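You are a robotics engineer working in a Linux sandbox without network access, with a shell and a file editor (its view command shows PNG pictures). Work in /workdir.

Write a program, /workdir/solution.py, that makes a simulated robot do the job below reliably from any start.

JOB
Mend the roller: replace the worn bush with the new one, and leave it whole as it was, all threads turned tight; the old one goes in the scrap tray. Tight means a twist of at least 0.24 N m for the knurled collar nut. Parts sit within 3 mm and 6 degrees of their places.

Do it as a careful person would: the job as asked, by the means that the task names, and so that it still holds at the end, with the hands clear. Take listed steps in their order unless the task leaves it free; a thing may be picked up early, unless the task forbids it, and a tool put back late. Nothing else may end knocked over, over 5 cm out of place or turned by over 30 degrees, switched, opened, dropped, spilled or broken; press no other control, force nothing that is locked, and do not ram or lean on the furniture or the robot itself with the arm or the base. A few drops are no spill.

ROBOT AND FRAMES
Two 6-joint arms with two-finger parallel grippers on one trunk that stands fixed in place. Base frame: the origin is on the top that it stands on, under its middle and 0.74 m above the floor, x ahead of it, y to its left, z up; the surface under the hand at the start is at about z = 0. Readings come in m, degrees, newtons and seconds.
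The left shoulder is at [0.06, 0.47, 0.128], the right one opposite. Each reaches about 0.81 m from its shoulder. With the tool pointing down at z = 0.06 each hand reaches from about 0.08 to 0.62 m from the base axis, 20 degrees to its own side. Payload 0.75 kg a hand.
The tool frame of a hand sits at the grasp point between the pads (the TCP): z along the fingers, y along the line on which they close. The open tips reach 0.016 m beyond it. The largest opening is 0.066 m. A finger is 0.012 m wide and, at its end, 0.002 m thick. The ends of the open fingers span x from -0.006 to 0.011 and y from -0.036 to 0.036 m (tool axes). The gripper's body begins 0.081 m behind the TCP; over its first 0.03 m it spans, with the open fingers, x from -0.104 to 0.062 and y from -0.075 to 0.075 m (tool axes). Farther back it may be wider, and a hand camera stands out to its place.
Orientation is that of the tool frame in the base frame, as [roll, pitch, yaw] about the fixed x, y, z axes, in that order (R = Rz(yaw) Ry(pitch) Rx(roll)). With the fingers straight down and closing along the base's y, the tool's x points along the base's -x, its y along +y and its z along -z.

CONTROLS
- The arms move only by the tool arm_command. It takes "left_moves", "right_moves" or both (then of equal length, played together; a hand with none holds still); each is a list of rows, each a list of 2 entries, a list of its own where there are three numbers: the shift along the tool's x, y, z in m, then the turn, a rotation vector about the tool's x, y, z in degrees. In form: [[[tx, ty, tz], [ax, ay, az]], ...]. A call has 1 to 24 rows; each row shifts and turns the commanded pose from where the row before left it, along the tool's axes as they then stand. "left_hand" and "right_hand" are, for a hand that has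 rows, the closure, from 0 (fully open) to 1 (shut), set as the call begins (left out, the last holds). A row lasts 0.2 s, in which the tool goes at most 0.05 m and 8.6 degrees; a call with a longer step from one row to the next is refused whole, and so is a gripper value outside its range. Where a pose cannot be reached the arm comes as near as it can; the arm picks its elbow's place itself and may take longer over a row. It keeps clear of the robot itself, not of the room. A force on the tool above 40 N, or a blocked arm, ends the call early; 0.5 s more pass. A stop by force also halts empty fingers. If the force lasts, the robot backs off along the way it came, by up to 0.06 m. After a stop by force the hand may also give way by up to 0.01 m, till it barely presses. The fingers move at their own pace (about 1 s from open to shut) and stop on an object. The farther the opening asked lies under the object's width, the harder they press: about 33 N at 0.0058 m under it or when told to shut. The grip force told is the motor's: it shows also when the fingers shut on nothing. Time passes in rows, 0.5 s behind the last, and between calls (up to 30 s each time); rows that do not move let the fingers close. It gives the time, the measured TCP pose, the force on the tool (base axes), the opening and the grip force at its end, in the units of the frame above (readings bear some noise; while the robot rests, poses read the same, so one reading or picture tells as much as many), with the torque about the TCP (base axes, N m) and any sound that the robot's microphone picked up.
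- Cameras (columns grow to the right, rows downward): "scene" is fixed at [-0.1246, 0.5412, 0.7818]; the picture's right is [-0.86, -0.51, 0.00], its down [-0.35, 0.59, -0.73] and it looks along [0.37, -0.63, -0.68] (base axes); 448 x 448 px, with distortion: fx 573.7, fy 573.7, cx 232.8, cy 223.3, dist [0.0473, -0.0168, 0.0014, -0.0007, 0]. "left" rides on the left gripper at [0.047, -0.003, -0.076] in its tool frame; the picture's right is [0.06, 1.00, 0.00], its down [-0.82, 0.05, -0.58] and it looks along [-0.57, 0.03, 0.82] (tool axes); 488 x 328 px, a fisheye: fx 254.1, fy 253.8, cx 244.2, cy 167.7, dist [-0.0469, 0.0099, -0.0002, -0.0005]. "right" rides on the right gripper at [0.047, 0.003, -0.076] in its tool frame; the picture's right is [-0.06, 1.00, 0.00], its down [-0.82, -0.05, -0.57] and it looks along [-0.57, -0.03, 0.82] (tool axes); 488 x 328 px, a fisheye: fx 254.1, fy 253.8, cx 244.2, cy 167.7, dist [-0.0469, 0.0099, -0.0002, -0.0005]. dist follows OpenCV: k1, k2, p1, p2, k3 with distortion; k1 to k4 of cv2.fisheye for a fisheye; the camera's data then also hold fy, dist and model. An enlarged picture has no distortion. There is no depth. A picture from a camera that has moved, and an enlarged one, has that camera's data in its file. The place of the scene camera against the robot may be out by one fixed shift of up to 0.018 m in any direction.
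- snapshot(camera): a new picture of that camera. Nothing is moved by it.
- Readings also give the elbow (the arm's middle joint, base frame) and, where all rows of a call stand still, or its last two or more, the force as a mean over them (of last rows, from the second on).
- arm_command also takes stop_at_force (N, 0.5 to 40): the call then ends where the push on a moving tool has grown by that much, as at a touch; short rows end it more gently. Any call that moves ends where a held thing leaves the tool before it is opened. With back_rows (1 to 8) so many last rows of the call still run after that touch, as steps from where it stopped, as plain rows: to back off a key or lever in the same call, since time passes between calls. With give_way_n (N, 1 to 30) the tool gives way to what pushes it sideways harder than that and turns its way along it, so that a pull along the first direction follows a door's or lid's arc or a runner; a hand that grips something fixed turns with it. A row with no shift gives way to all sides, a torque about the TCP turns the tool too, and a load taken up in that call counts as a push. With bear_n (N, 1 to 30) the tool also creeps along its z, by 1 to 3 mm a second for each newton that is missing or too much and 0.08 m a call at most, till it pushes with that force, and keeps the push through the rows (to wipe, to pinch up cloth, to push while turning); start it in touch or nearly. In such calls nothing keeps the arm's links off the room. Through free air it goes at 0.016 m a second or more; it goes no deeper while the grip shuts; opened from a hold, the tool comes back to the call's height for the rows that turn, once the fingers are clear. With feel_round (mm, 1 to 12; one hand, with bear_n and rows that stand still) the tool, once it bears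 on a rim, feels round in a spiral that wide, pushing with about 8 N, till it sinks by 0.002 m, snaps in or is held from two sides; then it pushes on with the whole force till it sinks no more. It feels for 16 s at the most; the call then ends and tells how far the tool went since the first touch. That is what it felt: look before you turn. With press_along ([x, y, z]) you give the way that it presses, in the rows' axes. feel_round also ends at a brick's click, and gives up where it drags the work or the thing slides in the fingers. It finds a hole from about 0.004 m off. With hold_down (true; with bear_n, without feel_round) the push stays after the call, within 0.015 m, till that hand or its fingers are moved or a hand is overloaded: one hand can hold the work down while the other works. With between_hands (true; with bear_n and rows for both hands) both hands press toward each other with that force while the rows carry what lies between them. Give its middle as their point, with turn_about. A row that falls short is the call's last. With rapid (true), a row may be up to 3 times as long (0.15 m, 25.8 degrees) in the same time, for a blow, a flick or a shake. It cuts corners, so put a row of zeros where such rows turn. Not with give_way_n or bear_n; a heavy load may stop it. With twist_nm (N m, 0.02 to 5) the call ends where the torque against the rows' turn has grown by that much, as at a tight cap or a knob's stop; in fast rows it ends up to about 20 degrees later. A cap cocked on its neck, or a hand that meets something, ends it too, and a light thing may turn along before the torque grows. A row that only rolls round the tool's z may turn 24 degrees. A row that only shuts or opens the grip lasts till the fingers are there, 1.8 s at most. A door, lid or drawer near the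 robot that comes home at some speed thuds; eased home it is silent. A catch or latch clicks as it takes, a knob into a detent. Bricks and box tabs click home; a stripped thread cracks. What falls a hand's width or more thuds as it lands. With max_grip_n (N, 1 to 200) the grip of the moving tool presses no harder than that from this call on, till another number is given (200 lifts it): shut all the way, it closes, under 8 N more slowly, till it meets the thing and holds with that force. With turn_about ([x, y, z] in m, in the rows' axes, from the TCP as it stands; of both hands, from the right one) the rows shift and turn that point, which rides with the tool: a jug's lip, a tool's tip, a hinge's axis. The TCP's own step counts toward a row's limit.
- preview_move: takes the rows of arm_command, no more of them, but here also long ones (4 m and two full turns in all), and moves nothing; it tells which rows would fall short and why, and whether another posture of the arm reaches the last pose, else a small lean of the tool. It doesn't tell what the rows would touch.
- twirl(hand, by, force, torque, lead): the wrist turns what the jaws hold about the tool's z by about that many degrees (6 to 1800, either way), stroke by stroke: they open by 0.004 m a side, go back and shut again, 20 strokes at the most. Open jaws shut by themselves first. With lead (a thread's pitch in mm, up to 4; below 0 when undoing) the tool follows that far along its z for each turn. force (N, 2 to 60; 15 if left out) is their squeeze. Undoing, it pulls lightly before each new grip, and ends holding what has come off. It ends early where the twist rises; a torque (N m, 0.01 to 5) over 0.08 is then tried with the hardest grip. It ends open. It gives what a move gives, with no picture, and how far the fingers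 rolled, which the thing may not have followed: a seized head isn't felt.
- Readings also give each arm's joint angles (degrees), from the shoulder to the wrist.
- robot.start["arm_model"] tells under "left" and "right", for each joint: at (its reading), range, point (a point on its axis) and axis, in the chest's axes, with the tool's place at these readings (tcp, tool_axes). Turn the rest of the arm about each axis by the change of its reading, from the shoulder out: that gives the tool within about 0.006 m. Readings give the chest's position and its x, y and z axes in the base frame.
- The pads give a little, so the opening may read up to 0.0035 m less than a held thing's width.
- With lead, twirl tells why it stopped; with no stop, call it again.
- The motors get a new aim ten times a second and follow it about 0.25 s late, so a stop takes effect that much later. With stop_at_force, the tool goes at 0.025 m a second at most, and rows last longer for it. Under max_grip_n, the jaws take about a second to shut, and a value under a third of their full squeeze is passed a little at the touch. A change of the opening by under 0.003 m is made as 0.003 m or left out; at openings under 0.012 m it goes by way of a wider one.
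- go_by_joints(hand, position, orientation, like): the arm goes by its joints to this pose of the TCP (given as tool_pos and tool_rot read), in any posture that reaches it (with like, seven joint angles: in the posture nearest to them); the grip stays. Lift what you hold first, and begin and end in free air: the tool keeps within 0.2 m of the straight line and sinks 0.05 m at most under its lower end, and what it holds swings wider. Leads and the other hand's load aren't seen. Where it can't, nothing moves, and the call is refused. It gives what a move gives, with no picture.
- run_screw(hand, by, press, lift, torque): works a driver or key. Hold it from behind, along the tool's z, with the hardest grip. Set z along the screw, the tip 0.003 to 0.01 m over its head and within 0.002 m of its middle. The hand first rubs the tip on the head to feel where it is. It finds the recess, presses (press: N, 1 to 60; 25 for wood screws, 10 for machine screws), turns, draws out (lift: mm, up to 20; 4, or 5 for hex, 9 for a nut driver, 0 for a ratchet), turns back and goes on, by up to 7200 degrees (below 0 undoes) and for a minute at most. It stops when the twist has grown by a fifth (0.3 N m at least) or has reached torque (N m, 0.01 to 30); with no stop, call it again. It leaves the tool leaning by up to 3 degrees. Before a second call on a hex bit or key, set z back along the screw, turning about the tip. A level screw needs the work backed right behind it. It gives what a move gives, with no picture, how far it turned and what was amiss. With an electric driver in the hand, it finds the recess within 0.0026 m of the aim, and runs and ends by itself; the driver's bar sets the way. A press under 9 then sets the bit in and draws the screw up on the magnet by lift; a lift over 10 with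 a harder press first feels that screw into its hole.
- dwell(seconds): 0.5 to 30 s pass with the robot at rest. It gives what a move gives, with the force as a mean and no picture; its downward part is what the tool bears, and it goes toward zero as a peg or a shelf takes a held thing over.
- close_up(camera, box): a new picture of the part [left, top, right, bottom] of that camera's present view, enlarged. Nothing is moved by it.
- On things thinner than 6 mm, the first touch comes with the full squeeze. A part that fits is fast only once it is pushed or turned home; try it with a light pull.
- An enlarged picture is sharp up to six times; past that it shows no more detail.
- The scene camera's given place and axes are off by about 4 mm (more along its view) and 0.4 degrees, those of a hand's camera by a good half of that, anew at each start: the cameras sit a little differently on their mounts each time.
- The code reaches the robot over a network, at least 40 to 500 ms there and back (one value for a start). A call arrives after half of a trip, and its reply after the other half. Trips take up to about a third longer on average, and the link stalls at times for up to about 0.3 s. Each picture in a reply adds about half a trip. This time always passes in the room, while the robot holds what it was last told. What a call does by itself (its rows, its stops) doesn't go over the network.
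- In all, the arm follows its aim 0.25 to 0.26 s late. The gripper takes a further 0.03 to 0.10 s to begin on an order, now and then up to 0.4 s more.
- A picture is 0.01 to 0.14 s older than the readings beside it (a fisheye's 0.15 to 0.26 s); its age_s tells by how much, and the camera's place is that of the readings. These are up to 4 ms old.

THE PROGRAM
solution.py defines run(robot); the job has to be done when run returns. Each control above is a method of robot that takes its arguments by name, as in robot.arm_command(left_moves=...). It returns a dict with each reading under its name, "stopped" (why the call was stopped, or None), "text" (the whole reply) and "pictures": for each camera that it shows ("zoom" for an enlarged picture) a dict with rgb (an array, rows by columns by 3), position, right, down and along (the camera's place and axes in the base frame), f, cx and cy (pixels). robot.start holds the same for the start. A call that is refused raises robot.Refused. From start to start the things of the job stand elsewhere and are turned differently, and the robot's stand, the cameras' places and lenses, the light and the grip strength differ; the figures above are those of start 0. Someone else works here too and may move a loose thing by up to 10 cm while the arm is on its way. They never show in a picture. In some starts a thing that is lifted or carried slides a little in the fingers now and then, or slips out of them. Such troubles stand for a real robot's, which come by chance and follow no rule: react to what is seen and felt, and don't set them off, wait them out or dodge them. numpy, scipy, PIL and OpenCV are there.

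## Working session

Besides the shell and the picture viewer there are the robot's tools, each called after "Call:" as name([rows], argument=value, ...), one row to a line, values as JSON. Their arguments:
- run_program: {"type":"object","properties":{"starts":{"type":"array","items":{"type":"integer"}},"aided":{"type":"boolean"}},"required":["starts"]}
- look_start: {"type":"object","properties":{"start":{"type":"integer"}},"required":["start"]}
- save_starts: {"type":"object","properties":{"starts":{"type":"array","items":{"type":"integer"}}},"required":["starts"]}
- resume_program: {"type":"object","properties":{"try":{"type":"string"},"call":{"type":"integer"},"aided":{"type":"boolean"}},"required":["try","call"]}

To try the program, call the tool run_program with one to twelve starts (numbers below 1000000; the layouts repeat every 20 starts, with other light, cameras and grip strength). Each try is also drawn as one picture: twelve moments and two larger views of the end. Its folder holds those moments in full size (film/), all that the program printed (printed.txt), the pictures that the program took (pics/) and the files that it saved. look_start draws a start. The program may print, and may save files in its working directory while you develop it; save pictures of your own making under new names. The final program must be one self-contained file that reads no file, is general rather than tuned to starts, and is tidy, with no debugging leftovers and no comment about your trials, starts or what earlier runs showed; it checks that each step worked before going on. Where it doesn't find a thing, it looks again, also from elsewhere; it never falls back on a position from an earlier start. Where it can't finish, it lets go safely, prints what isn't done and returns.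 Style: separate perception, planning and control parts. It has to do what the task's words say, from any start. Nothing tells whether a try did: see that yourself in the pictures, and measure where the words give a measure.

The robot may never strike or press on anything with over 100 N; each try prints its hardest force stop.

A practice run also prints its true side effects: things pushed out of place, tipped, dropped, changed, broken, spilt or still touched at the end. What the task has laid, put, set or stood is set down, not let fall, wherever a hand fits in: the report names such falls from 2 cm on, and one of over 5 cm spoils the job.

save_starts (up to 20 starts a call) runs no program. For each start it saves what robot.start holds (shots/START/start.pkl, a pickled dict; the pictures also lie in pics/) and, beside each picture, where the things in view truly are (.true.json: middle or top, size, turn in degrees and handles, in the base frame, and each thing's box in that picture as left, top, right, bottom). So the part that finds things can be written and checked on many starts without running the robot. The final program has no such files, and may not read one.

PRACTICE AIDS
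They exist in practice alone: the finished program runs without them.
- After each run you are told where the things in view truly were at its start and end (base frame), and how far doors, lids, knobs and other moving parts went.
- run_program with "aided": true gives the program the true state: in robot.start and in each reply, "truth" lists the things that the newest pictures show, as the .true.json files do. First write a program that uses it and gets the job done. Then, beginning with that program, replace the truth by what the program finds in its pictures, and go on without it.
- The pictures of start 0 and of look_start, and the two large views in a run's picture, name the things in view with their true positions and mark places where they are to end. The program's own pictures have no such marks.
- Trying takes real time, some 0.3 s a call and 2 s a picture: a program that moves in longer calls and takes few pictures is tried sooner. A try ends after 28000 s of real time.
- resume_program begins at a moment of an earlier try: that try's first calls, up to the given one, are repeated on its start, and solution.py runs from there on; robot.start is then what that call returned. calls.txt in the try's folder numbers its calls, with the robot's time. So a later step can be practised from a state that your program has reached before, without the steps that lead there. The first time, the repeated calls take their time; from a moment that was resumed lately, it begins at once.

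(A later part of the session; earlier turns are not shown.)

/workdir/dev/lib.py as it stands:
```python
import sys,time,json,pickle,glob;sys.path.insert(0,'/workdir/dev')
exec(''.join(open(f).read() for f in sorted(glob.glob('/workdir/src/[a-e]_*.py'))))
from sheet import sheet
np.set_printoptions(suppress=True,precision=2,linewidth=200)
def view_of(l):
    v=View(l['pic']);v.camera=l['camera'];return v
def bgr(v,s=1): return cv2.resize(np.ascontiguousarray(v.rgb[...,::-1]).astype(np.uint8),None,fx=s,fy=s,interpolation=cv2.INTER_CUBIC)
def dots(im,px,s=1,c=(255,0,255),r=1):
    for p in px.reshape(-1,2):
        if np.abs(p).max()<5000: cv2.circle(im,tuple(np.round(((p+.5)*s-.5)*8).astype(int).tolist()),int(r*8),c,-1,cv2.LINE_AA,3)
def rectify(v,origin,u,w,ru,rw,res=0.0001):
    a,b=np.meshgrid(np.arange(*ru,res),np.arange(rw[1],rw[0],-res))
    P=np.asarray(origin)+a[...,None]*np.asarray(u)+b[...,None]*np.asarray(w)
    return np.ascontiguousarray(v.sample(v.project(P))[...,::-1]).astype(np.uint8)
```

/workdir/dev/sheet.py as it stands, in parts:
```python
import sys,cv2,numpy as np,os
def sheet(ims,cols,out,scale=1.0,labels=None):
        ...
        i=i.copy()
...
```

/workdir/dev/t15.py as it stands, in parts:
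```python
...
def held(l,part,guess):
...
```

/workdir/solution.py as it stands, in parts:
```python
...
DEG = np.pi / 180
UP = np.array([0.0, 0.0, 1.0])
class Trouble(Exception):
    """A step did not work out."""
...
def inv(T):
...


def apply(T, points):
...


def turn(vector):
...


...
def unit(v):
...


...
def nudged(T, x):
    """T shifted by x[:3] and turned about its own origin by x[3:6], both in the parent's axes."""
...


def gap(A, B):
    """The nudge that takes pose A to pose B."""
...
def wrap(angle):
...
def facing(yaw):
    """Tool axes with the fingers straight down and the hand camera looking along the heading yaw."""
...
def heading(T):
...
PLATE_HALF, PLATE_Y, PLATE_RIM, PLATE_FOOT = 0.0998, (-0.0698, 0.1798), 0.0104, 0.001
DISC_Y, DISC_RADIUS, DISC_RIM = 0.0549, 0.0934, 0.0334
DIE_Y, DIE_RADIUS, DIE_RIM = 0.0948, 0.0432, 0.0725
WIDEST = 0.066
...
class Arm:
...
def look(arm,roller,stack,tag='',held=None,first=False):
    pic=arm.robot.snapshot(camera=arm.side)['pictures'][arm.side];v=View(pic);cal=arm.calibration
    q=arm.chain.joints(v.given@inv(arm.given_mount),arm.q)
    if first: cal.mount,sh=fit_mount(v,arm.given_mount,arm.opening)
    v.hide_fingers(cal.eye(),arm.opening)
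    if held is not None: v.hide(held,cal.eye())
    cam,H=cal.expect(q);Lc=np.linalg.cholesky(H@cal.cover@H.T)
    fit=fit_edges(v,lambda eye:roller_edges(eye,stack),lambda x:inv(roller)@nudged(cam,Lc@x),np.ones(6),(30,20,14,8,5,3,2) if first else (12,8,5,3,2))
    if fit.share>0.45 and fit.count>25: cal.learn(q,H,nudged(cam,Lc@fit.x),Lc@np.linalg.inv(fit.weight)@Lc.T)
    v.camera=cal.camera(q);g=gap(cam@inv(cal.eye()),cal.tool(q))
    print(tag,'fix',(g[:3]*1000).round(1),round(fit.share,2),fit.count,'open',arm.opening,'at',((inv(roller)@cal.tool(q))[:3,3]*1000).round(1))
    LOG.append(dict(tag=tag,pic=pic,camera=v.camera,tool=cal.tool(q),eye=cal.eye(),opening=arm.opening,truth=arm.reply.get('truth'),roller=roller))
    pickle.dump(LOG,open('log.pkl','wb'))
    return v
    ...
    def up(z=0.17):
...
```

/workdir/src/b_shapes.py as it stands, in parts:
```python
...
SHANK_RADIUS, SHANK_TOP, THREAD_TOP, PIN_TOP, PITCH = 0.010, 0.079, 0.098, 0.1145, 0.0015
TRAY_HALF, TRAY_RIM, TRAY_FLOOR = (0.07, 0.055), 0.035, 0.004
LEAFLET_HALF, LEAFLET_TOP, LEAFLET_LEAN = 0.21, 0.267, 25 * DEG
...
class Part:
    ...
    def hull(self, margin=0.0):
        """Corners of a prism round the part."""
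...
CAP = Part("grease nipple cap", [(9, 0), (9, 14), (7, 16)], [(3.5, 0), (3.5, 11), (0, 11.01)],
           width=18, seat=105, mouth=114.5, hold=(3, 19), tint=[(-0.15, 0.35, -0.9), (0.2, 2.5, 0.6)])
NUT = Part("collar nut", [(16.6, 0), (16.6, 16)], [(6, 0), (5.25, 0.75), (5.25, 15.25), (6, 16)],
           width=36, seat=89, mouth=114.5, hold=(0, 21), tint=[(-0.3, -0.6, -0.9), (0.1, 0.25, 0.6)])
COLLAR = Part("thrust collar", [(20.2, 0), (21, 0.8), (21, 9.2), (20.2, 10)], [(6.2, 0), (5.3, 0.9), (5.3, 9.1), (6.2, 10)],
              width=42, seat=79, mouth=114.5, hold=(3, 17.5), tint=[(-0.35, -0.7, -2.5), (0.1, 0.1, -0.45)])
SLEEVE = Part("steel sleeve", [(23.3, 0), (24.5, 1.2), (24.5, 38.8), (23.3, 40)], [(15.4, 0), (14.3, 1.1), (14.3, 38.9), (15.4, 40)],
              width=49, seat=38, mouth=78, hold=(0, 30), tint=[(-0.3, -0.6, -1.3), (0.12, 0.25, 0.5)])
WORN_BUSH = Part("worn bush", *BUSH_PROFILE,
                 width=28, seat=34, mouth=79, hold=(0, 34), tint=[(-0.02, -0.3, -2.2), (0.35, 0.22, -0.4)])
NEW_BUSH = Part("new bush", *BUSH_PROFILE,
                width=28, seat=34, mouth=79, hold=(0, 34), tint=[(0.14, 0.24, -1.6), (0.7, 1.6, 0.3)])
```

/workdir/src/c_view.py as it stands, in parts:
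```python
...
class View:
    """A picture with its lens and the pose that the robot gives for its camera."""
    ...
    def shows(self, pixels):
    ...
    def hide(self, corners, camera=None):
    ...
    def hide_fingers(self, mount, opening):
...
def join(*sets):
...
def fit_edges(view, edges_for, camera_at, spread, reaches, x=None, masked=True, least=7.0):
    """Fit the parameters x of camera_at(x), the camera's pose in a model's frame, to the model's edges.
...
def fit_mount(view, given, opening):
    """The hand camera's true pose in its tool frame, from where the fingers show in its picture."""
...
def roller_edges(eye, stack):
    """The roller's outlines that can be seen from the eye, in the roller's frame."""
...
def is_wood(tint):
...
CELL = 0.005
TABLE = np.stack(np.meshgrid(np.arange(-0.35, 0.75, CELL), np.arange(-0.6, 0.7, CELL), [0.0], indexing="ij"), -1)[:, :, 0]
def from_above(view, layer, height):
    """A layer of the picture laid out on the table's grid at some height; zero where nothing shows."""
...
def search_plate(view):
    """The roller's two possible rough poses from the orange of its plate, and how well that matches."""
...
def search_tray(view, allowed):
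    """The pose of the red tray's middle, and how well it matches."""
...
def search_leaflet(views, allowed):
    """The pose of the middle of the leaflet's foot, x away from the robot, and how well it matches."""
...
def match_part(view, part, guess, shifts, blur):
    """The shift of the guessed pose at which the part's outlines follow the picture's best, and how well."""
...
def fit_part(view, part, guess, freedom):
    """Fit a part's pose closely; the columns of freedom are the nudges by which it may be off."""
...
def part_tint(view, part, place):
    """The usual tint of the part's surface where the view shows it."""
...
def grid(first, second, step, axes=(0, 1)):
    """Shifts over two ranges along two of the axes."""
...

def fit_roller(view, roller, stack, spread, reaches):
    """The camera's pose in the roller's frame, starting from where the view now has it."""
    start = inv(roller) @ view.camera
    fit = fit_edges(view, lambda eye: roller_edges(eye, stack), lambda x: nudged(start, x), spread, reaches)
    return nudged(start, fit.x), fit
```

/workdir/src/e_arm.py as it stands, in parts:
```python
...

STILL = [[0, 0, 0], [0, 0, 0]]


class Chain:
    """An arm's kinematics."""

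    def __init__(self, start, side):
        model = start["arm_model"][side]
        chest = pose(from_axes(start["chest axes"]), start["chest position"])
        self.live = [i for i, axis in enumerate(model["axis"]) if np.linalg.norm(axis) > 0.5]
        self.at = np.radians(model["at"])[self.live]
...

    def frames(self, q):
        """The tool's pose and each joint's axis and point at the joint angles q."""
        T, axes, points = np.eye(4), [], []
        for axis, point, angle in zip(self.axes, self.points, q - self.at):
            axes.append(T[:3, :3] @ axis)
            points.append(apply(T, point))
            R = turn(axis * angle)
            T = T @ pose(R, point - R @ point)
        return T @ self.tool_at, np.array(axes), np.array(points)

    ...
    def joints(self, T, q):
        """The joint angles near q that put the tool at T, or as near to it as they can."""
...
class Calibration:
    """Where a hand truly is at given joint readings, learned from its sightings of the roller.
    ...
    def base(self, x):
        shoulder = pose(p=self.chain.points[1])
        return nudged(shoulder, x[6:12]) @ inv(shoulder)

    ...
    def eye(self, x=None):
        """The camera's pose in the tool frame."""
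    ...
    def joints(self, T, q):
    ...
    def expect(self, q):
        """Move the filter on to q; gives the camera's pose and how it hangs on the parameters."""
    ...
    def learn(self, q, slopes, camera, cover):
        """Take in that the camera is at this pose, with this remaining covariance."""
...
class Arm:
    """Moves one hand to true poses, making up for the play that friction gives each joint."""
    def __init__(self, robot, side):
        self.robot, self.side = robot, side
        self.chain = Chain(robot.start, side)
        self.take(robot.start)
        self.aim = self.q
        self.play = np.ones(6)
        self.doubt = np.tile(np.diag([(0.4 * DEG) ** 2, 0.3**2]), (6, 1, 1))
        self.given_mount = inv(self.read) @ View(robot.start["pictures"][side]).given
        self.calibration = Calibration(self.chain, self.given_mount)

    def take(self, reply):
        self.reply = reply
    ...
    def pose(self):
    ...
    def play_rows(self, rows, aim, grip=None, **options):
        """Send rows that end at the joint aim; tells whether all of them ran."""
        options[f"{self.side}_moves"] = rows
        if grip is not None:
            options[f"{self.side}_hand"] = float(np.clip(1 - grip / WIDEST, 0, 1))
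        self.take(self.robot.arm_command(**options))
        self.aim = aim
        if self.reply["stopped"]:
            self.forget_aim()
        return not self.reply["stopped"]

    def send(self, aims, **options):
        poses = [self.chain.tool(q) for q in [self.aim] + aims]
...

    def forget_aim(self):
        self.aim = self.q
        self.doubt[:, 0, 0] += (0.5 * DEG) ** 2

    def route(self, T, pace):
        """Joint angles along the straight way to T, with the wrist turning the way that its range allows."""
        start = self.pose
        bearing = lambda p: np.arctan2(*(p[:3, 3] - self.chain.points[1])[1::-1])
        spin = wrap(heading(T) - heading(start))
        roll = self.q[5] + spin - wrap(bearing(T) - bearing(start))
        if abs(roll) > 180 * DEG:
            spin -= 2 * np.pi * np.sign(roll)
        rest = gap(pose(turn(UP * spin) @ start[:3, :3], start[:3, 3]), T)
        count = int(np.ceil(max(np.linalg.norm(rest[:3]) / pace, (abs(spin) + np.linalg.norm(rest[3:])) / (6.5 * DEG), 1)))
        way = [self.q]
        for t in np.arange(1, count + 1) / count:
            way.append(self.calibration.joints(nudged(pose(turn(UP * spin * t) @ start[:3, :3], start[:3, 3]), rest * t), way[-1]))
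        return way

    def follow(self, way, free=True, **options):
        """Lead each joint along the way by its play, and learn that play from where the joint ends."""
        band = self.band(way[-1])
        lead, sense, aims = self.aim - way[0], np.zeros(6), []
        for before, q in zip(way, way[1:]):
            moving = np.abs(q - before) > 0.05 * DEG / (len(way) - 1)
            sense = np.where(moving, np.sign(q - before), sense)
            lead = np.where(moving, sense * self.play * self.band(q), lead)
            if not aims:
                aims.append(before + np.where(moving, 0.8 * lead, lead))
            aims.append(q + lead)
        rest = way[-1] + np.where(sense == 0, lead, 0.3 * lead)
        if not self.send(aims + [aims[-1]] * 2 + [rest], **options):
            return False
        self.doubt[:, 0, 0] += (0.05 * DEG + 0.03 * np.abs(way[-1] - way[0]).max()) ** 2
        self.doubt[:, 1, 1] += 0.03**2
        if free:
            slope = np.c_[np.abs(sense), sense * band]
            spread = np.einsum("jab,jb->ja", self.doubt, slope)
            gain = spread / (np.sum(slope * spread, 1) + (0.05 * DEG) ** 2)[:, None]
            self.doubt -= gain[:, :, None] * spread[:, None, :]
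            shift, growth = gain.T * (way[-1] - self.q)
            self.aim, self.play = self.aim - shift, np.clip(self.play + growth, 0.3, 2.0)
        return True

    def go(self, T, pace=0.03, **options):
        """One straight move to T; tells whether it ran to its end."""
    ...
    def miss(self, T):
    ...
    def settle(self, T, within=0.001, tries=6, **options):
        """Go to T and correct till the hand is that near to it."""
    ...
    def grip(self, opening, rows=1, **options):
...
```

```bash
cd /workdir && cat > src/d_plan.py <<'E'


# ---------------------------------------------------------------------------------------------
# Planning
# ---------------------------------------------------------------------------------------------

def from_cylinder(points, centre, radius, top):
    return np.maximum(np.linalg.norm(points[..., :2] - centre[:2], axis=-1) - radius, points[..., 2] - top)


def from_box(points, frame, half, top):
    local = apply(inv(frame), points)
    return np.maximum(np.max(np.abs(local[..., :2]) - half, -1), local[..., 2] - top)


def from_rod(points, a, b, radius):
    along = np.clip((points - a) @ (b - a) / ((b - a) @ (b - a)), 0, 1)
    return np.linalg.norm(points - a - along[..., None] * (b - a), axis=-1) - radius


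def hand_points(opening):
    """Points over the outside of the fingers and the gripper's body, in the tool frame."""
    fingers = [(x, 500 * opening + y, z) for xs, ys, z in (((-2, 9), (1, 3), 16), ((-7, 12), (1, 11), 0), ((-14, 16), (3, 20), -20),
                                                           ((-22, 22), (5, 42), -45)) for x in xs for y in ys]
    body = [(x, y, z) for z in (-81, -111, -150) for x, y in ((-104, 0), (-104, 30), (-75, 50), (-45, 75), (0, 75), (40, 75),
                                                              (55, 45), (66, 15), (0, 0), (-50, 0), (0, 40), (40, 0))]
    half = np.array(fingers + body) / 1000
    return np.vstack([half, half * [1, -1, 1]])


class Bench:
    """What stands where on the table, and the room that is left between."""

    def __init__(self, roller, shoulders):
        self.roller, self.shoulders = roller, shoulders
        self.stack = [WORN_BUSH, SLEEVE, COLLAR, NUT, CAP]
        self.places = {}
        self.tray = self.leaflet = None
        self.mast = np.zeros(3)
        self.unusable = []

    def on_pin(self, height):
        return self.roller @ pose(p=UP * height)

    def stack_solids(self):
        return [(SHANK_RADIUS, SHANK_TOP), (0.005, PIN_TOP)] + [(part.radius, part.seat + part.height) for part in self.stack]

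    def from_roller(self, points):
        return np.min([from_box(points, self.roller @ pose(p=[0, DISC_Y, 0]), (PLATE_HALF, PLATE_Y[1] - DISC_Y), PLATE_RIM + 0.002),
                       from_cylinder(points, apply(self.roller, [0, DISC_Y, 0]), DISC_RADIUS, DISC_RIM + 0.001),
                       from_cylinder(points, apply(self.roller, [0, DIE_Y, 0]), DIE_RADIUS, DIE_RIM + 0.001),
                       from_cylinder(points, apply(self.roller, [0, DIE_Y, 0]), 0.012, DIE_RIM + 0.01)], 0)

    def from_robot(self, points):
        knee = self.mast + [-0.03, 0, 0.18]
        gaps = [from_cylinder(points, self.mast, 0.058, 0.05), from_cylinder(points, self.mast, 0.046, 0.115),
                from_rod(points, self.mast + [-0.01, 0, 0.1], knee, 0.027), from_rod(points, knee, knee + [-0.3, 0, 0.17], 0.03)]
        for shoulder in self.shoulders:
            gaps += [from_cylinder(points, shoulder, 0.115, 0.03), from_cylinder(points, shoulder, 0.065, 0.2),
                     from_box(points, pose(p=shoulder * [1, 1, 0] - [0.12, 0, 0]), (0.1, 0.06), 0.07)]
        return np.min(gaps, 0)

    def from_leaflet(self, points):
        if self.leaflet is None:
            return np.ones(points.shape[:-1])
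        x, y, z = np.moveaxis(apply(inv(self.leaflet), points), -1, 0)
        face = z * np.sin(LEAFLET_LEAN) - x * np.cos(LEAFLET_LEAN) - 0.008
        return np.max([face, np.abs(y) - LEAFLET_HALF - 0.015, z - LEAFLET_TOP, x - 0.22], 0)

    def room(self, points, ignore=()):
        """How far each point is from the nearest thing, leaving out the parts, "pin" or "tray" named."""
        gaps = [self.from_roller(points), self.from_robot(points), self.from_leaflet(points)]
        gaps += [from_cylinder(points, middle(part, place), np.hypot(part.radius, part.height / 2 * lean(place)), top(part, place))
                 for part, place in self.places.items() if part not in ignore]
        if "pin" not in ignore:
            gaps += [from_cylinder(points, self.roller[:3, 3], *solid) for solid in self.stack_solids()]
        if self.tray is not None and "tray" not in ignore:
            gaps.append(from_box(points, self.tray, np.add(TRAY_HALF, 0.005), TRAY_RIM))
        return np.min(gaps, 0)

    def clearance(self, poses, points, ignore=()):
        """The least room round points that ride with the tool, for each pose."""
        poses = np.array(poses)
        return self.room(np.einsum("nij,mj->nmi", poses[:, :3, :3], points) + poses[:, None, :3, 3], ignore).min(1)

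    def best_yaw(self, tool_at, opening, ignore, liked):
        """The heading nearest the liked one that leaves the hand at tool_at(yaw) room, and that room."""
        yaws = liked + np.arange(-180, 180, 15) * DEG
        poses = [tool_at(yaw) for yaw in yaws]
        room = np.min([self.clearance([raised(T, z) for T in poses], hand_points(opening), ignore) for z in (0, 0.03, 0.06)], 0)
        best = np.argmax(np.minimum(room, 0.015) - 0.002 * np.abs(yaws - liked))
        return yaws[best], room[best]

    def free_spot(self, part, chains, near, avoid=()):
        """Where to stand a part so that each of the arms can set it down and take it up."""
        spots = TABLE[::2, ::2].reshape(-1, 3)
        room = self.room(spots, [part])
        for other in [place[:3, 3] for p, place in self.places.items() if p is not part] + self.unusable + list(avoid):
            room = np.minimum(room, np.linalg.norm((spots - other)[:, :2], axis=1) - 0.035)
        cost = np.linalg.norm((spots - near)[:, :2], axis=1) + 8 * np.maximum(0.05 - room, 0)
        cost += 4 * np.maximum(0.09 - self.from_robot(spots), 0) + 4 * np.maximum(0.1 - self.from_leaflet(spots), 0)
        usable = (room > part.radius + 0.008) & (apply(inv(self.roller), spots)[:, 0] > -0.32)
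        for chain in chains:
            usable &= (chain.spare_reach(spots + UP * 0.09) > 0) & (np.linalg.norm((spots - chain.shoulder)[:, :2], axis=1) > 0.19)
        for spot in spots[usable][np.argsort(cost[usable])][:150]:
            if self.best_yaw(lambda yaw: holding(part, spot, yaw), WIDEST, [part], 0.0)[1] > 0.01:
                return spot
        raise Trouble(f"there is no room to set the {part.name} down")

    def way(self, chain, start, goal, spin, points, ignore=()):
        """Poses by which the hand gets from start to goal with room to spare, turning by spin on the way."""
        def cost(stops):
            samples = [between(a, b, t, spin if k == turning else 0.0)
                       for k, (a, b) in enumerate(zip(stops, stops[1:])) for t in np.linspace(0, 1, 10)]
            steps = np.linalg.norm(np.diff([T[:3, 3] for T in samples], axis=0), axis=1) + 0.002
            room = np.minimum(self.clearance(samples, points, ignore), [apply(T, points)[:, 2].min() + 0.015 for T in samples])
            return np.sum(steps * (1 + (np.maximum(0.025 - room[1:], 0) / 0.005) ** 2))

        def at(T, position):
            return pose(T[:3, :3], chain.within_reach(position))

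        turning, options = 0, []
        options.append((cost([start, goal]), [goal]))
        for height in (0.1, 0.14, 0.17, 0.2, 0.25, 0.31):
            first, last = (at(T, [*T[:2, 3], max(height, T[2, 3])]) for T in (start, goal))
            turning = 1
            options.append((cost([start, first, last, goal]), [first, last, goal]))
            for x in (0.16, 0.22):
                detour = [x, (start[1, 3] + goal[1, 3]) / 2, height]
                for turning, T in ((1, goal), (2, start)):
                    stops = [start, first, at(T, detour), last, goal]
                    options.append((cost(stops) + 0.02, stops[1:]))
        return min(options, key=lambda option: option[0])[1]

    def stroke(self, chain, height):
        """The widest range of headings through which the hand can turn the nut."""
        swing = -np.arctan2(*(self.roller[:3, 3] - chain.shoulder)[1::-1])
        yaws = np.arange(-155, 156, 10) * DEG - swing
        poses = [holding(NUT, self.on_pin(height)[:3, 3], yaw) for yaw in yaws]
        room = self.clearance(poses, hand_points(NUT.width + 0.012), ["pin"])
        runs = [(i, j) for i in range(len(yaws)) for j in range(i + 6, min(i + 25, len(yaws)))]
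        i, j = max(runs, key=lambda run: min(room[run[0]:run[1] + 1].min(), 0.02) + 0.0005 * (run[1] - run[0])
                   + 1e-5 * np.cos(yaws[run[1]]))
        return yaws[i], yaws[j]


def raised(T, by):
    return pose(p=UP * by) @ T


def between(a, b, t, spin):
    """The pose a share t of the way from a to b, turning by spin about the vertical."""
    rest = gap(pose(turn(UP * spin) @ a[:3, :3], a[:3, 3]), b)
    return nudged(pose(turn(UP * spin * t) @ a[:3, :3], a[:3, 3]), rest * t)


def holding(part, foot, yaw):
    """The tool's pose for holding an upright part whose foot is there."""
    return pose(facing(yaw), foot) @ pose(p=[-part.hold[0], 0, -part.hold[1]])


def middle(part, place):
    return apply(place, UP * part.height / 2)


def lean(place):
    """The sine of the angle between a part's axis and the vertical."""
    return np.hypot(*place[:2, 2])


def top(part, place):
    return apply(place, part.hull())[:, 2].max()
E
python3 - <<'E'
s=open('/workdir/src/e_arm.py').read()
s=s.replace('''
    def frames(self, q):''','''        self.shoulder, elbow, wrist = self.points[[1, 2, 4]]
        self.span = np.linalg.norm(elbow - self.shoulder) + np.linalg.norm(wrist - elbow) - 0.025
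        self.hand_length = np.linalg.norm(self.tool_at[:3, 3] - wrist)

    def spare_reach(self, positions):
        """How much farther the arm could comfortably stretch, with the fingers pointing down."""
        return self.span - np.linalg.norm(positions + UP * self.hand_length - self.shoulder, axis=-1)

    def within_reach(self, position):
        """The position, drawn in toward the shoulder's upright axis as far as needed."""
        out = (position - self.shoulder) * [1, 1, 0]
        rise = position[2] + self.hand_length - self.shoulder[2]
        return position - unit(out) * max(np.linalg.norm(out) - np.sqrt(self.span**2 - rise**2), 0)

    def frames(self, q):''',1)
s=s.replace("pose(p=self.chain.points[1])","pose(p=self.chain.shoulder)").replace("self.chain.points[1]","self.chain.shoulder")
a=s.index("    def route(");b=s.index("    def follow(")
s=s[:a]+'''    def spin_to(self, T):
        """The turn about the vertical that brings the hand to T's heading within its wrist's range."""
        start = self.pose
        bearing = lambda p: np.arctan2(*(p[:3, 3] - self.chain.shoulder)[1::-1])
        spin = wrap(heading(T) - heading(start))
        roll = self.q[5] + spin - wrap(bearing(T) - bearing(start))
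        return spin + wrap(roll) - roll

    def route(self, T, pace):
        """Joint angles along the straight way to T."""
        start, spin = self.pose, self.spin_to(T)
        rest = gap(pose(turn(UP * spin) @ start[:3, :3], start[:3, 3]), T)
        count = int(np.ceil(max(np.linalg.norm(rest[:3]) / pace, (abs(spin) + np.linalg.norm(rest[3:])) / (6.5 * DEG), 1)))
        way = [self.q]
        for t in np.arange(1, count + 1) / count:
            way.append(self.calibration.joints(between(start, T, t, spin), way[-1]))
        return way

'''+s[b:]
s=s.replace('''        self.calibration = Calibration(self.chain, self.given_mount)
''','''        self.calibration = Calibration(self.chain, self.given_mount)
        self.part = self.held = None
''')
s=s.replace('''        self.aim = aim
        if self.reply["stopped"]:
            self.forget_aim()
''','''        self.aim = aim
        if self.reply["stopped"]:
            self.forget_aim()
        if self.part is not None and not self.grips(self.part):
            raise Slip(self)
''')
s=s.replace('''    def forget_aim(self):''','''    def grips(self, part):
        return part.width - 0.005 < self.opening < part.width + 0.003

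    def forget_aim(self):''')
s=s.replace("STILL = [[0, 0, 0], [0, 0, 0]]\n",'''STILL = [[0, 0, 0], [0, 0, 0]]


class Slip(Trouble):
    """A hand has lost what it held."""

    def __init__(self, arm):
        super().__init__(f"the {arm.part.name} slipped from the {arm.side} hand")
        self.arm = arm
''')
open('/workdir/src/e_arm.py','w').write(s)
E
cat > src/f_job.py <<'E'


# ---------------------------------------------------------------------------------------------
# The job
# ---------------------------------------------------------------------------------------------

TIGHT = 0.36
HOVER = 0.055


class Job:
    def __init__(self, robot):
        self.robot = robot
        self.left, self.right = self.arms = [Arm(robot, side) for side in ("left", "right")]
        self.bench = None
        self.handover = None

    # Looking

    def picture(self, camera):
        return View(self.robot.snapshot(camera=camera)["pictures"][camera])

    def look(self, arm):
        """A picture from the hand; the roller in it sharpens the arm's calibration, and a held part is measured."""
        view, calibration = self.picture(arm.side), arm.calibration
        q = arm.chain.joints(view.given @ inv(arm.given_mount), arm.q)
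        first = calibration.sighted_at is None
        if first:
            calibration.mount = fit_mount(view, arm.given_mount, arm.opening)[0]
        view.camera = calibration.eye()
        view.hide_fingers(view.camera, arm.opening)
        if arm.part is not None:
            arm.held, score = measure_held(view, arm.part, arm.held)
            note("held", arm, score)
            view.hide(apply(arm.held, arm.part.hull(0.002)))
        camera, slopes = calibration.expect(q)
        freedom = np.linalg.cholesky(slopes @ calibration.cover @ slopes.T)
        solids = self.bench.stack_solids()
        fit = fit_edges(view, lambda eye: roller_edges(eye, solids), lambda x: inv(self.bench.roller) @ nudged(camera, freedom @ x),
                        np.ones(6), (30, 20, 14, 8, 5, 3, 2) if first else (12, 8, 5, 3, 2))
        if fit.share > 0.45 and fit.count > 25:
            calibration.learn(q, slopes, nudged(camera, freedom @ fit.x), freedom @ np.linalg.inv(fit.weight) @ freedom.T)
        view.camera = calibration.camera(q)
        note("look", self, arm, view, camera, fit)
        return view

    def survey(self):
        for arm in self.arms:
            above = arm.chain.within_reach(np.array([*arm.pose[:2, 3], max(0.31, arm.pose[2, 3])]))
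            arm.go(pose(facing(0), above))
            arm.go(self.rest_pose(arm))
        scene = self.picture("scene")
        self.bench = bench = Bench(locate_roller(scene), [arm.chain.shoulder for arm in self.arms])
        pin = bench.roller[:3, 3]
        views = [scene]
        for offset, yaw in (([-0.03, 0.05, 0.3], 0), ([0, 0.0, 0.26], -60), ([0, 0.0, 0.22], 0)):
            self.left.go(pose(facing(yaw * DEG), self.left.chain.within_reach(pin + offset)))
            views.append(self.look(self.left))
        bench.mast = apply(self.left.calibration.base(self.left.calibration.x), np.zeros(3)) * [1, 1, 0]
        off_roller = bench.from_roller(TABLE) > 0.01
        leaflet, score = search_leaflet(views, off_roller & (TABLE[..., 0] > 0.1))
        note("leaflet", leaflet, score)
        if score > 0.3:
            bench.leaflet = leaflet
        tray, score = max((search_tray(view, off_roller & (bench.from_leaflet(TABLE) > 0.02)) for view in views), key=lambda m: m[1])
        note("tray", tray, score)
        if score > 0.3:
            bench.tray = tray
        place, score = max((search_part(view, NEW_BUSH, bench) for view in views), key=lambda m: m[1])
        note("bush", place, score)
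        if score > 0.3:
            bench.places[NEW_BUSH] = place
        self.handover = bench.free_spot(WORN_BUSH, [arm.chain for arm in self.arms], pin)

    # Moving about

    def rest_pose(self, arm):
        return pose(facing(0), arm.chain.shoulder * [1, 0.9, 0] + [0.19, 0, 0.33])

    def travel(self, arm, goal, ignore=()):
        """Go round whatever is in the way to a pose, with the other hand out of the way."""
        for other in self.arms:
            if other is not arm and other.miss(self.rest_pose(other)) > 0.1:
                self.go_round(other, self.rest_pose(other), ())
        self.go_round(arm, goal, ignore)

    def go_round(self, arm, goal, ignore):
        points = hand_points(arm.opening)
        if arm.part is not None:
            points = np.vstack([points, apply(arm.held, arm.part.hull())])
        for stop in self.bench.way(arm.chain, arm.pose, goal, arm.spin_to(goal), points, ignore):
            if arm.miss(stop) > 0.003 and not arm.go(stop):
                raise Trouble(f"the {arm.side} arm was stopped: {arm.reply['stopped']}")

    def wake(self, arm):
        """Let an arm that has not yet seen the roller learn where its hand is."""
        if arm.calibration.sighted_at is None:
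            pin = self.bench.roller[:3, 3]
            for x, y, z, yaw in ((0, -0.1, 0.3, 60), (0, -0.06, 0.22, 0), (-0.02, -0.06, 0.2, -60), (0, -0.12, 0.16, 90)):
                spot = arm.chain.within_reach(np.array([max(pin[0] + x, 0.17), pin[1] + y, z]))
                self.travel(arm, pose(facing(yaw * DEG), spot))
                self.look(arm)

    def seize(self, arm, part, place):
        """Shut the fingers on a part that is at this pose."""
        arm.grip(0)
        if not arm.grips(part):
            arm.grip(min(part.width + 0.024, WIDEST))
            arm.go(raised(arm.pose, HOVER), pace=0.01)
            raise Trouble(f"the fingers missed the {part.name}")
        arm.part, arm.held = part, inv(arm.pose) @ place
        arm.held[1, 3] = 0

    def let_go(self, arm):
        width, arm.part = arm.part.width, None
        arm.grip(min(width + 0.016, WIDEST))

    def carrying(self, arm, foot, yaw):
        """The tool's pose that has the held part upright with its foot there."""
        axis = arm.held[:3, 2] * -np.sign(arm.held[2, 2])
        end = arm.held[:3, 3] if arm.held[2, 2] < 0 else apply(arm.held, UP * arm.part.height)
        R = facing(yaw) @ turn(np.cross(axis, -UP))
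        return pose(R, foot - R @ end)

    def touch_down(self, arm, T, deepest):
        """Lower the hand through T till what it holds stands on something."""
        arm.go(raised(T, 0.003), pace=0.008)
        while arm.pose[2, 3] > T[2, 3] - deepest:
            before = arm.pose[2, 3]
            arm.go(raised(T, before - T[2, 3] - 0.004), pace=0.004, free=False)
            if before - arm.pose[2, 3] < 0.0018:
                break
        return arm.pose[2, 3] - T[2, 3]

    # On the table

    def set_down(self, arm, spot):
        part, bench = arm.part, self.bench
        yaw = bench.best_yaw(lambda yaw: holding(part, spot, yaw), WIDEST, [part], 0.0)[0]
        self.travel(arm, raised(self.carrying(arm, spot, yaw), HOVER))
        arm.settle(raised(self.carrying(arm, spot, yaw), 0.025), 0.003)
        self.look(arm)
        note("touch", self.touch_down(arm, self.carrying(arm, spot, yaw), 0.012))
        bench.places[part] = pose(p=(arm.pose @ arm.held)[:3, 3] * [1, 1, 0])
        self.let_go(arm)
        arm.go(raised(arm.pose, HOVER), pace=0.012)
        arm.grip(WIDEST)
        self.spot(arm, part)

    def spot(self, arm, part):
        """Look for a part where it was last seen, and round about."""
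        view = self.look(arm)
        place, score = refine_part(view, part, self.bench.places[part], 0.015)
        note("spot", part, place, score)
        if score < 0.45:
            place, score = search_part(view, part, self.bench)
            note("search", part, place, score)
        if score < 0.45:
            raise Trouble(f"the {part.name} is not in sight")
        self.bench.places[part] = place

    def pick_up(self, arm, part):
        bench, opening = self.bench, min(part.width + 0.024, WIDEST)
        self.wake(arm)
        for _ in range(4):
            foot = bench.places[part][:3, 3]
            yaw = bench.best_yaw(lambda yaw: holding(part, foot, yaw), opening, [part], 0.0)[0]
            self.travel(arm, raised(holding(part, foot, yaw), HOVER))
            self.spot(arm, part)
            if np.linalg.norm(bench.places[part][:3, 3] - foot) < 0.012:
                break
        grasp = holding(part, bench.places[part][:3, 3], yaw)
        arm.settle(raised(grasp, part.height + 0.005), 0.002, grip=opening)
        arm.go(raised(grasp, 0.002), pace=0.008)
        arm.settle(grasp, 0.001, tries=4)
        self.seize(arm, part, bench.places[part])
        del bench.places[part]
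        arm.go(raised(arm.pose, 0.03), pace=0.01)

    # On the pin

    def pin_yaw(self, part):
        seat = self.bench.on_pin(part.seat)[:3, 3]
        return self.bench.best_yaw(lambda yaw: holding(part, seat, yaw), min(part.width + 0.016, WIDEST), ["pin"], 0.0)[0]

    def height_on_pin(self, view, part, low, high):
        """How high the part's foot is on the pin, and how clearly it shows."""
        place, score = match_part(view, part, self.bench.on_pin(0.0 + low), grid((0, 0), (0, high - low), 0.0005, (0, 2)), 1.0)
        note("height", part, place, score)
        return place[2, 3], score

    def reach_round(self, part, yaw, height):
        """Bring the open fingers round a part on the pin."""
        arm = self.left
        grasp = holding(part, self.bench.on_pin(height)[:3, 3], yaw)
        above = raised(grasp, 0.15 - grasp[2, 3])
        self.travel(arm, above)
        self.look(arm)
        arm.settle(above, 0.002, grip=min(part.width + 0.022, WIDEST))
        arm.go(raised(grasp, 0.004), pace=0.01)
        arm.settle(grasp, 0.0012, tries=3)
        self.look(arm)
        arm.settle(grasp, 0.0008, tries=4)

    def lift_off(self, part):
        """Draw the held part up off the pin."""
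        arm = self.left
        self.bench.stack.remove(part)
        start = arm.pose
        for _ in range(4):
            rise = PIN_TOP + 0.012 - (start @ arm.held)[2, 3]
            arm.go(raised(start, rise), pace=0.006, free=False)
            self.look(arm)
            if (arm.pose @ arm.held)[2, 3] > PIN_TOP + 0.005:
                return
        raise Trouble(f"the {part.name} does not come off")

    def take_off(self, part):
        self.reach_round(part, self.pin_yaw(part), part.seat)
        self.seize(self.left, part, self.bench.on_pin(part.seat))
        self.lift_off(part)

    def comes_up(self):
        """Whether the gripped nut follows a light pull."""
        arm = self.left
        start = arm.pose
        for rise, least in ((0.004, 0.0008), (0.007, 0.003)):
            arm.go(raised(start, rise), pace=0.004, free=False)
            if arm.pose[2, 3] - start[2, 3] < least:
                arm.go(start, free=False)
                return False
        return True

    def unscrew(self):
        arm, bench = self.left, self.bench
        first, last = bench.stroke(arm.chain, NUT.seat)
        height = NUT.seat
        self.reach_round(NUT, first, height)
        for _ in range(int(12 * 2 * np.pi / (last - first))):
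            self.seize(arm, NUT, bench.on_pin(height))
            arm.roll(last - first)
            height += PITCH * (last - first) / (2 * np.pi)
            if height > THREAD_TOP - 0.0005 and self.comes_up():
                return self.lift_off(NUT)
            self.let_go(arm)
            arm.roll(first - last)
            height = self.height_on_pin(self.look(arm), NUT, NUT.seat - 0.001, THREAD_TOP + 0.002)[0]
            arm.settle(holding(NUT, bench.on_pin(height)[:3, 3], first), 0.001, tries=4)
        raise Trouble("the nut does not come off")

    def slide_on(self, yaw, rest):
        """Lower the held part down the pin till its foot is at the height rest."""
        arm, part = self.left, self.left.part
        at = lambda height, aside=0: self.carrying(arm, self.bench.on_pin(height)[:3, 3] + aside, yaw)
        self.travel(arm, at(PIN_TOP + 0.02))
        self.look(arm)
        arm.settle(at(PIN_TOP + 0.008), 0.0015)
        for attempt in range(7):
            aside = 0.0012 * np.array([np.cos(2.4 * attempt), np.sin(2.4 * attempt), 0]) * (attempt > 1)
            arm.go(at(part.mouth + 0.005, aside), pace=0.006)
            self.look(arm)
            arm.settle(at(part.mouth + 0.003, aside), 0.0007)
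            note("mouth", arm, at(part.mouth + 0.003, aside))
            arm.go(at(max(part.mouth - 0.008, rest), aside), pace=0.002, free=False)
            note("entered", arm, at(max(part.mouth - 0.008, rest), aside))
            if (arm.pose @ arm.held)[2, 3] < part.mouth - 0.004:
                break
        else:
            raise Trouble(f"the {part.name} does not go on the pin")
        for push in (0.002, 0.005, 0.008):
            arm.go(at(rest - push), pace=0.004, free=False)
            note("seat", arm, at(rest))
            if (arm.pose @ arm.held)[2, 3] < rest + 0.001:
                break
        self.look(arm)
        if (arm.pose @ arm.held)[2, 3] > rest + 0.0025:
            raise Trouble(f"the {part.name} sticks on the pin")

    def leave_on(self, part):
        """Let go of a part on the pin, and see that it sits at its seat."""
        arm = self.left
        self.let_go(arm)
        self.bench.stack.append(part)
        arm.go(raised(arm.pose, 0.15 - arm.pose[2, 3]), pace=0.012)
        arm.grip(WIDEST)
        height, score = self.height_on_pin(self.look(arm), part, part.seat - 0.004, part.seat + 0.02)
        if abs(height - part.seat) > 0.002:
            print(f"the {part.name} is not at its seat")

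    def put_on(self, part):
        self.slide_on(self.pin_yaw(part), part.seat)
        if part is CAP:
            self.left.go(raised(self.left.pose, -0.006), pace=0.002, free=False)
            note("cap", self.left)
        self.leave_on(part)

    def screw_on(self):
        arm, bench = self.left, self.bench
        last, first = bench.stroke(arm.chain, NUT.seat)
        self.slide_on(first, THREAD_TOP)
        height = THREAD_TOP
        for _ in range(int(12 * 2 * np.pi / (first - last))):
            arm.go(raised(arm.pose, -0.002), free=False)
            near = height - PITCH * (first - last) / (2 * np.pi) < NUT.seat + 0.001
            turned = arm.q[5]
            for share in (0.5, 0.5):
                free = arm.roll(share * (last - first), (6 if near else 15) * DEG, twist_nm=0.15)
                note("roll", arm, turned)
                if not free:
                    break
            if not free:
                for _ in range(10):
                    arm.roll(-2 * DEG, 1 * DEG)
                    note("roll", arm, turned)
                    if abs(arm.reply["left_torque"][2]) > TIGHT:
                        break
                break
            self.let_go(arm)
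            arm.roll(turned - arm.q[5])
            height = self.height_on_pin(self.look(arm), NUT, NUT.seat - 0.001, THREAD_TOP + 0.002)[0]
            arm.settle(holding(NUT, bench.on_pin(height)[:3, 3], first), 0.001, tries=4)
            self.seize(arm, NUT, bench.on_pin(height))
        self.leave_on(NUT)

    # The tray

    def scrap(self):
        arm, bench = self.right, self.bench
        for _ in range(3):
            spot = bench.tray[:3, 3] + UP * TRAY_FLOOR
            yaw = bench.best_yaw(lambda yaw: holding(WORN_BUSH, spot, yaw), 0.045, [], 0.0)[0]
            self.travel(arm, raised(self.carrying(arm, spot, yaw), 0.13))
            tray, score = search_tray(self.look(arm), bench.from_roller(TABLE) > 0.01)
            note("tray", tray, score)
            moved, bench.tray = np.linalg.norm(tray[:2, 3] - spot[:2]), tray
            if moved < 0.015:
                break
        arm.settle(raised(self.carrying(arm, spot, yaw), 0.04), 0.003)
        note("touch", self.touch_down(arm, self.carrying(arm, spot, yaw), 0.02))
        self.let_go(arm)
        arm.go(raised(arm.pose, 0.09), pace=0.012)
        arm.grip(WIDEST)

    def mend(self):
        self.survey()
        left, right, bench = self.left, self.right, self.bench
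        pin = bench.roller[:3, 3]
        for part in (CAP, NUT, COLLAR, SLEEVE):
            self.unscrew() if part is NUT else self.take_off(part)
            self.set_down(left, bench.free_spot(part, [left.chain], pin + [-0.1, 0.06, 0], [self.handover]))
        self.take_off(WORN_BUSH)
        self.set_down(left, self.handover)
        self.pick_up(right, WORN_BUSH)
        self.scrap()
        if left.chain.spare_reach(bench.places[NEW_BUSH][:3, 3] + UP * 0.09) < 0:
            self.pick_up(right, NEW_BUSH)
            self.set_down(right, self.handover)
        for part in (NEW_BUSH, SLEEVE, COLLAR, NUT, CAP):
            self.pick_up(left, part)
            self.screw_on() if part is NUT else self.put_on(part)
        self.travel(left, self.rest_pose(left))


def run(robot):
    Job(robot).mend()
E
python3 - <<'E'
s=open('/workdir/src/c_view.py').read()
a=s.index("def fit_roller")
s=s[:a]+'''def locate_roller(view):
    """The roller's pose from a fixed camera's view, whose own pose is corrected to agree with it."""
    stack = [(SLEEVE.radius, NUT.seat), (NUT.radius, CAP.seat)]
    candidates, score = search_plate(view)
    fits = []
    for roller in candidates:
        camera_at = lambda x, roller=roller: inv(nudged(roller, np.r_[x[:2], 0, 0, 0, x[2]])) @ nudged(view.given, x[3:])
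        spread = [0.02, 0.02, 5 * DEG] + [0.008] * 3 + [0.4 * DEG] * 3
        fits.append((fit_edges(view, lambda eye: roller_edges(eye, stack), camera_at, spread, (12, 8, 5, 3, 2)), roller))
    fit, roller = max(fits, key=lambda pair: pair[0].share)
    note("roller", score, fit)
    view.camera = nudged(view.given, fit.x[3:])
    return nudged(roller, np.r_[fit.x[:2], 0, 0, 0, fit.x[2]])


def has_tint(tint, part):
    return np.all((tint > part.tint[0]) & (tint < part.tint[1]), -1)


def refine_part(view, part, guess, span):
    """The pose of a part that rests within span of the guess, and how well it matches."""
    place = match_part(view, part, guess, grid((-span, span), (-span, span), 0.0015), 1.2)[0]
    place, score = fit_part(view, part, place, np.diag([0.002, 0.002, 0.0005, 0, 0, 0])[:, :3])
    return place, score * (1.0 if has_tint(part_tint(view, part, place), part) else 0.5)


def search_part(view, part, bench):
    """Search the whole view for a part standing on the table."""
    alike = from_above(view, has_tint(view.tints, part) & ~is_wood(view.tints), part.height / 2)
    blobs = cv2.GaussianBlur(alike, (0, 0), 0.6 * part.radius / CELL) - cv2.GaussianBlur(alike, (0, 0), 1.8 * part.radius / CELL)
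    peaks = (blobs == cv2.dilate(blobs, np.ones((7, 7)))) & (blobs > 0.03) & (bench.room(TABLE, [part]) > 0.005)
    spots = TABLE[peaks][np.argsort(-blobs[peaks])[:6]]
    return max((refine_part(view, part, pose(p=spot), 0.018) for spot in spots), key=lambda m: m[1], default=(None, 0.0))


def measure_held(view, part, guess):
    """A held part's pose in the tool frame, where it may have slid or swung between the fingers."""
    shifts = grid((-0.006, 0.006), (-0.006, 0.012), 0.001, (0, 2))
    matches = [match_part(view, part, nudged(guess, np.r_[0, 0, 0, 0, pitch * DEG, 0]), shifts, 1.2) for pitch in range(-12, 13, 4)]
    best = max(matches, key=lambda m: m[1] - 8 * np.linalg.norm(gap(guess, m[0]) * [1, 1, 1, 0.02, 0.02, 0]))[0]
    return fit_part(view, part, best, np.diag([0.002, 0.001, 0.002, 0.3 * DEG, 3 * DEG, 0])[:, :5])
'''
open('/workdir/src/c_view.py','w').write(s)
E
cat > dev/note.py <<'E'


import pickle,traceback,time as _time
np.set_printoptions(suppress=True,precision=1,linewidth=200)
LOG=[];LINES=[]
def say(*a): LINES.append(' '.join(str(x) for x in a))
def _truth(arm,name):
    t=[x for x in arm.reply.get('truth',[]) if name.split()[-1] in x['name'].split() and (name.split()[-1]!='bush' or x['name']==name) and (name!='thrust collar' or x['name']==name)]
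    return [(x['centre'],x['tilt']) for x in t[:1]]
def note(kind,*a):
    if kind=='look':
        job,arm,view,camera,fit=a;cal=arm.calibration;g=gap(camera@inv(cal.eye()),view.camera@inv(cal.eye()))
        say('  look',len(LOG),arm.side,'t',arm.reply['time'],'fix',g[:3]*1000,round(fit.share,2),fit.count,'at',(inv(job.bench.roller)@arm.pose)[:3,3]*1000,round(wrap(heading(arm.pose))/DEG))
        LOG.append(dict(pic=job.robot.last_picture,camera=view.camera,eye=cal.eye(),tool=view.camera@inv(cal.eye()),opening=arm.opening,roller=job.bench.roller,part=arm.part and arm.part.name,held=arm.held,side=arm.side,truth=job.robot.last_truth,places={p.name:T for p,T in job.bench.places.items()},stack=[p.name for p in job.bench.stack],tray=job.bench.tray,leaflet=job.bench.leaflet,mast=job.bench.mast))
    elif kind=='held': arm=a[0];say('  held',arm.part.name,arm.held[:3,3]*1000,arm.held[:2,2]/DEG,round(a[1],2),arm.opening)
    elif kind in('leaflet','tray','bush'): say(kind,None if a[0] is None else (a[0][:3,3]*1000,round(np.degrees(np.arctan2(a[0][1,0],a[0][0,0])))),round(a[1],2))
    elif kind in('spot','search','height'): say('  '+kind,a[0].name,None if a[1] is None else a[1][:3,3]*1000,round(a[2],2))
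    elif kind in('mouth','entered','seat'): g=gap(a[1],a[0].pose);say('  '+kind,g[:3]*1000,g[3:]/DEG,a[0].force)
    elif kind=='roll': arm=a[0];say('  roll',round((arm.q[5]-a[1])/DEG,1),arm.reply[arm.side+'_torque'],arm.force,round(arm.pose[2,3]*1000,1),arm.reply['stopped'])
    elif kind=='cap': say('  cap',a[0].force,a[0].pose[2,3])
    elif kind=='touch': say('  touch',round(a[0]*1000,1))
    elif kind=='roller': say('roller',round(a[0],2),round(a[1].share,2),a[1].count)
    else: say(kind,*a)
class Spy:
    def __init__(s,robot): s.r=robot;s.start=robot.start;s.Refused=robot.Refused;s.n=0;s.last_truth=None
    def __getattr__(s,name):
        def call(**kw):
            r=getattr(s.r,name)(**kw);s.n+=1
            if name=='snapshot':
                s.last_picture=r['pictures'][kw['camera']];s.last_truth=r.get('truth')
                if kw['camera']=='scene': SCENES.append(s.last_picture)
            extra=[l for l in r['text'].split('\n') if not l.startswith(('left','right','chest','time')) and l.strip()] if name!='snapshot' else []
            if extra: say('  !',s.n,name,extra)
            return r
        return call
SCENES=[]
def _wrap(name):
    f=getattr(Job,name)
    def g(self,*a,**k):
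        say(name,*[getattr(x,'name',getattr(x,'side',x*1000 if isinstance(x,np.ndarray) and x.ndim==1 else '')) for x in a],'call',self.robot.n);return f(self,*a,**k)
    setattr(Job,name,g)
for _n in ('set_down','pick_up','take_off','unscrew','put_on','screw_on','scrap','find','stand_up','recover'):
    if hasattr(Job,_n): _wrap(_n)
_run=run
def run(robot):
    t=_time.process_time()
    try: _run(Spy(robot))
    except BaseException as e:
        say(traceback.format_exc());print('FAILED',repr(e)[:300])
    pickle.dump((LOG,SCENES),open('log.pkl','wb'));open('notes.txt','w').write('\n'.join(LINES)+'\n')
    print('cpu',round(_time.process_time()-t),'pics',len(LOG))
E
cat > dev/mk.sh <<'E'
#!/bin/sh
cd /workdir && cat src/[a-f]_*.py dev/note.py > solution.py && python3 -c "import solution"
E
chmod +x dev/mk.sh; dev/mk.sh
sed -i 's/\[a-e\]_/[a-f]_/' dev/lib.py; echo "def note(*a): pass" >> dev/lib.py
cat > dev/t16.py <<'E'
exec(open('dev/lib.py').read())
for k in range(20):
    st=pickle.load(open(f'shots/{k}/start.pkl','rb'));v=View(st['pictures']['scene']);th=[]
    for c in ('scene','left','right'): th+=json.load(open(f'shots/{k}/pics/000_{c}.true.json'))['things']
    g=lambda n:([t for t in th if t['name']==n and 'centre' in t]+[None])[0]
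    t=time.time();ro=locate_roller(v);chs=[Chain(st,s) for s in ('left','right')];b=Bench(ro,[c.shoulder for c in chs]);off=ro[:2,3]-g('steel sleeve')['centre'][:2]
    offr=b.from_roller(TABLE)>0.01
    lf,s1=search_leaflet([v],offr&(TABLE[...,0]>0.1));b.leaflet=lf;tr,s2=search_tray(v,offr&(b.from_leaflet(TABLE)>.02));b.tray=tr;bu,s3=search_part(v,NEW_BUSH,b)
    L=g('roller leaflet');LT=pose(turn(UP*(L['yaw']+90)*DEG),[*L['centre'][:2],0])@pose(p=[-.0965,0,0]);e=gap(LT,lf)
    if bu is not None: b.places[NEW_BUSH]=bu
    h=b.free_spot(WORN_BUSH,chs,ro[:3,3])
    print(k,(off*1000).round(),round(heading(ro@pose(facing(0)))/DEG,1),'leaf',((e[:2]-off)*1000).round(),round(e[5]/DEG),round(s1,2),'tray',g('scrap tray') and ((tr[:2,3]-off-g('scrap tray')['centre'][:2])*1000).round(),round(s2,2),'bush',bu is not None and ((bu[:2,3]-off-g('new bush')['centre'][:2])*1000).round(),round(s3,2),'hand',h[:2],np.degrees(b.stroke(chs[0],.089)).round(),round(time.time()-t,1))
E
python3 dev/t16.py
```

```text
0 [15. -0.] 0.1 leaf [  1. -30.] 0 1.01 tray [ 5. -5.] 1.21 bush [-1.  0.] 0.8 hand [0.3  0.03] [-208.   32.] 1.1
1 [0. 0.] 0.6 leaf [-5. -7.] 2 1.04 tray None 0.98 bush [2. 1.] 0.67 hand [0.15 0.03] [-240.    0.] 1.1
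2 [12. 12.] -0.9 leaf [-2.  0.] 0 1.16 tray None 1.21 bush [-1. -6.] 0.64 hand [ 0.15 -0.02] [-237.    3.] 1.7
3 [ 6. -2.] -0.1 leaf [  2. -17.] 1 1.12 tray [  2. -11.] 1.18 bush [ 1. -2.] 0.71 hand [ 0.24 -0.03] [-218.   22.] 0.9
4 [ 1. -2.] 0.4 leaf [1. 2.] 1 1.03 tray [ 4. -3.] 1.32 bush [0. 0.] 0.67 hand [ 0.15 -0.05] [-223.   17.] 0.9
5 [ 6. -0.] 0.4 leaf [ -0. 172.] 0 0.59 tray [-6.  0.] 0.93 bush [-0. -2.] 0.79 hand [0.3  0.03] [-209.   31.] 0.7
6 [ 3. -4.] -0.0 leaf [-1. -1.] -1 0.51 tray [ 2. -1.] 1.28 bush [-1. -1.] 0.66 hand [0.14 0.05] [-216.   24.] 0.9
7 [1. 3.] 0.0 leaf [5. 4.] 1 0.59 tray [ 1. -3.] 1.3 bush [-1. -1.] 0.7 hand [ 0.2  -0.07] [-222.   18.] 1.3
8 [3. 2.] -0.0 leaf [-2.  3.] -1 0.77 tray [ 2. -7.] 1.24 bush [ 1. -1.] 0.72 hand [0.2  0.03] [-209.   31.] 1.0
9 [11.  2.] 0.0 leaf [-0.  6.] -1 1.02 tray [ 4. -2.] 1.31 bush [-0. -0.] 0.72 hand [0.15 0.03] [-221.   19.] 1.1
10 [1. 6.] -0.2 leaf [3. 4.] 0 1.1 tray [ 4. -1.] 1.16 bush [-1. -3.] 0.78 hand [ 0.19 -0.02] [-219.   21.] 1.2
11 [-9.  5.] 0.1 leaf [ 216. -484.] 0 0.54 tray [-6. -0.] 1.06 bush [-1. -0.] 0.72 hand [0.28 0.03] [-210.   30.] 1.6
12 [-1.  9.] 0.1 leaf [ 0. -3.] 0 1.04 tray [-0. -2.] 1.3 bush [-0. -0.] 0.65 hand [ 0.24 -0.01] [-219.   21.] 1.6
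13 [-0. -8.] 0.2 leaf [-1.  1.] 0 1.15 tray [ 7. -7.] 1.17 bush [ 1. -1.] 0.76 hand [ 0.23 -0.03] [-220.   20.] 1.0
14 [ 4. -7.] 0.4 leaf [  1. -10.] 1 1.02 tray [ 1. -3.] 1.23 bush [ 1. -1.] 0.76 hand [ 0.15 -0.02] [-232.    8.] 0.9
15 [ 6. 21.] -0.4 leaf [5. 7.] -1 1.04 tray [-1.  9.] 1.06 bush [-1. -5.] 0.75 hand [0.29 0.  ] [-211.   29.] 1.1
16 [8. 4.] -0.3 leaf [ 4. -8.] 0 0.98 tray [-3. -4.] 1.29 bush [-1.  0.] 0.71 hand [ 0.14 -0.03] [-239.    1.] 1.0
17 [  2. -10.] -0.1 leaf [1. 4.] -1 0.46 tray [-9.  1.] 0.6 bush [-1. -0.] 0.69 hand [0.14 0.08] [-214.   26.] 1.9
18 [6. 4.] -0.2 leaf [ 0. -7.] -1 0.79 tray [-1.  1.] 1.3 bush [-1.  0.] 0.61 hand [0.14 0.05] [-215.   25.] 0.7
19 [ 7. -1.] -0.4 leaf [-0. -7.] -1 1.06 tray [-2. -4.] 1.32 bush [-1. -0.] 0.63 hand [ 0.19 -0.05] [-222.   18.] 1.0
```

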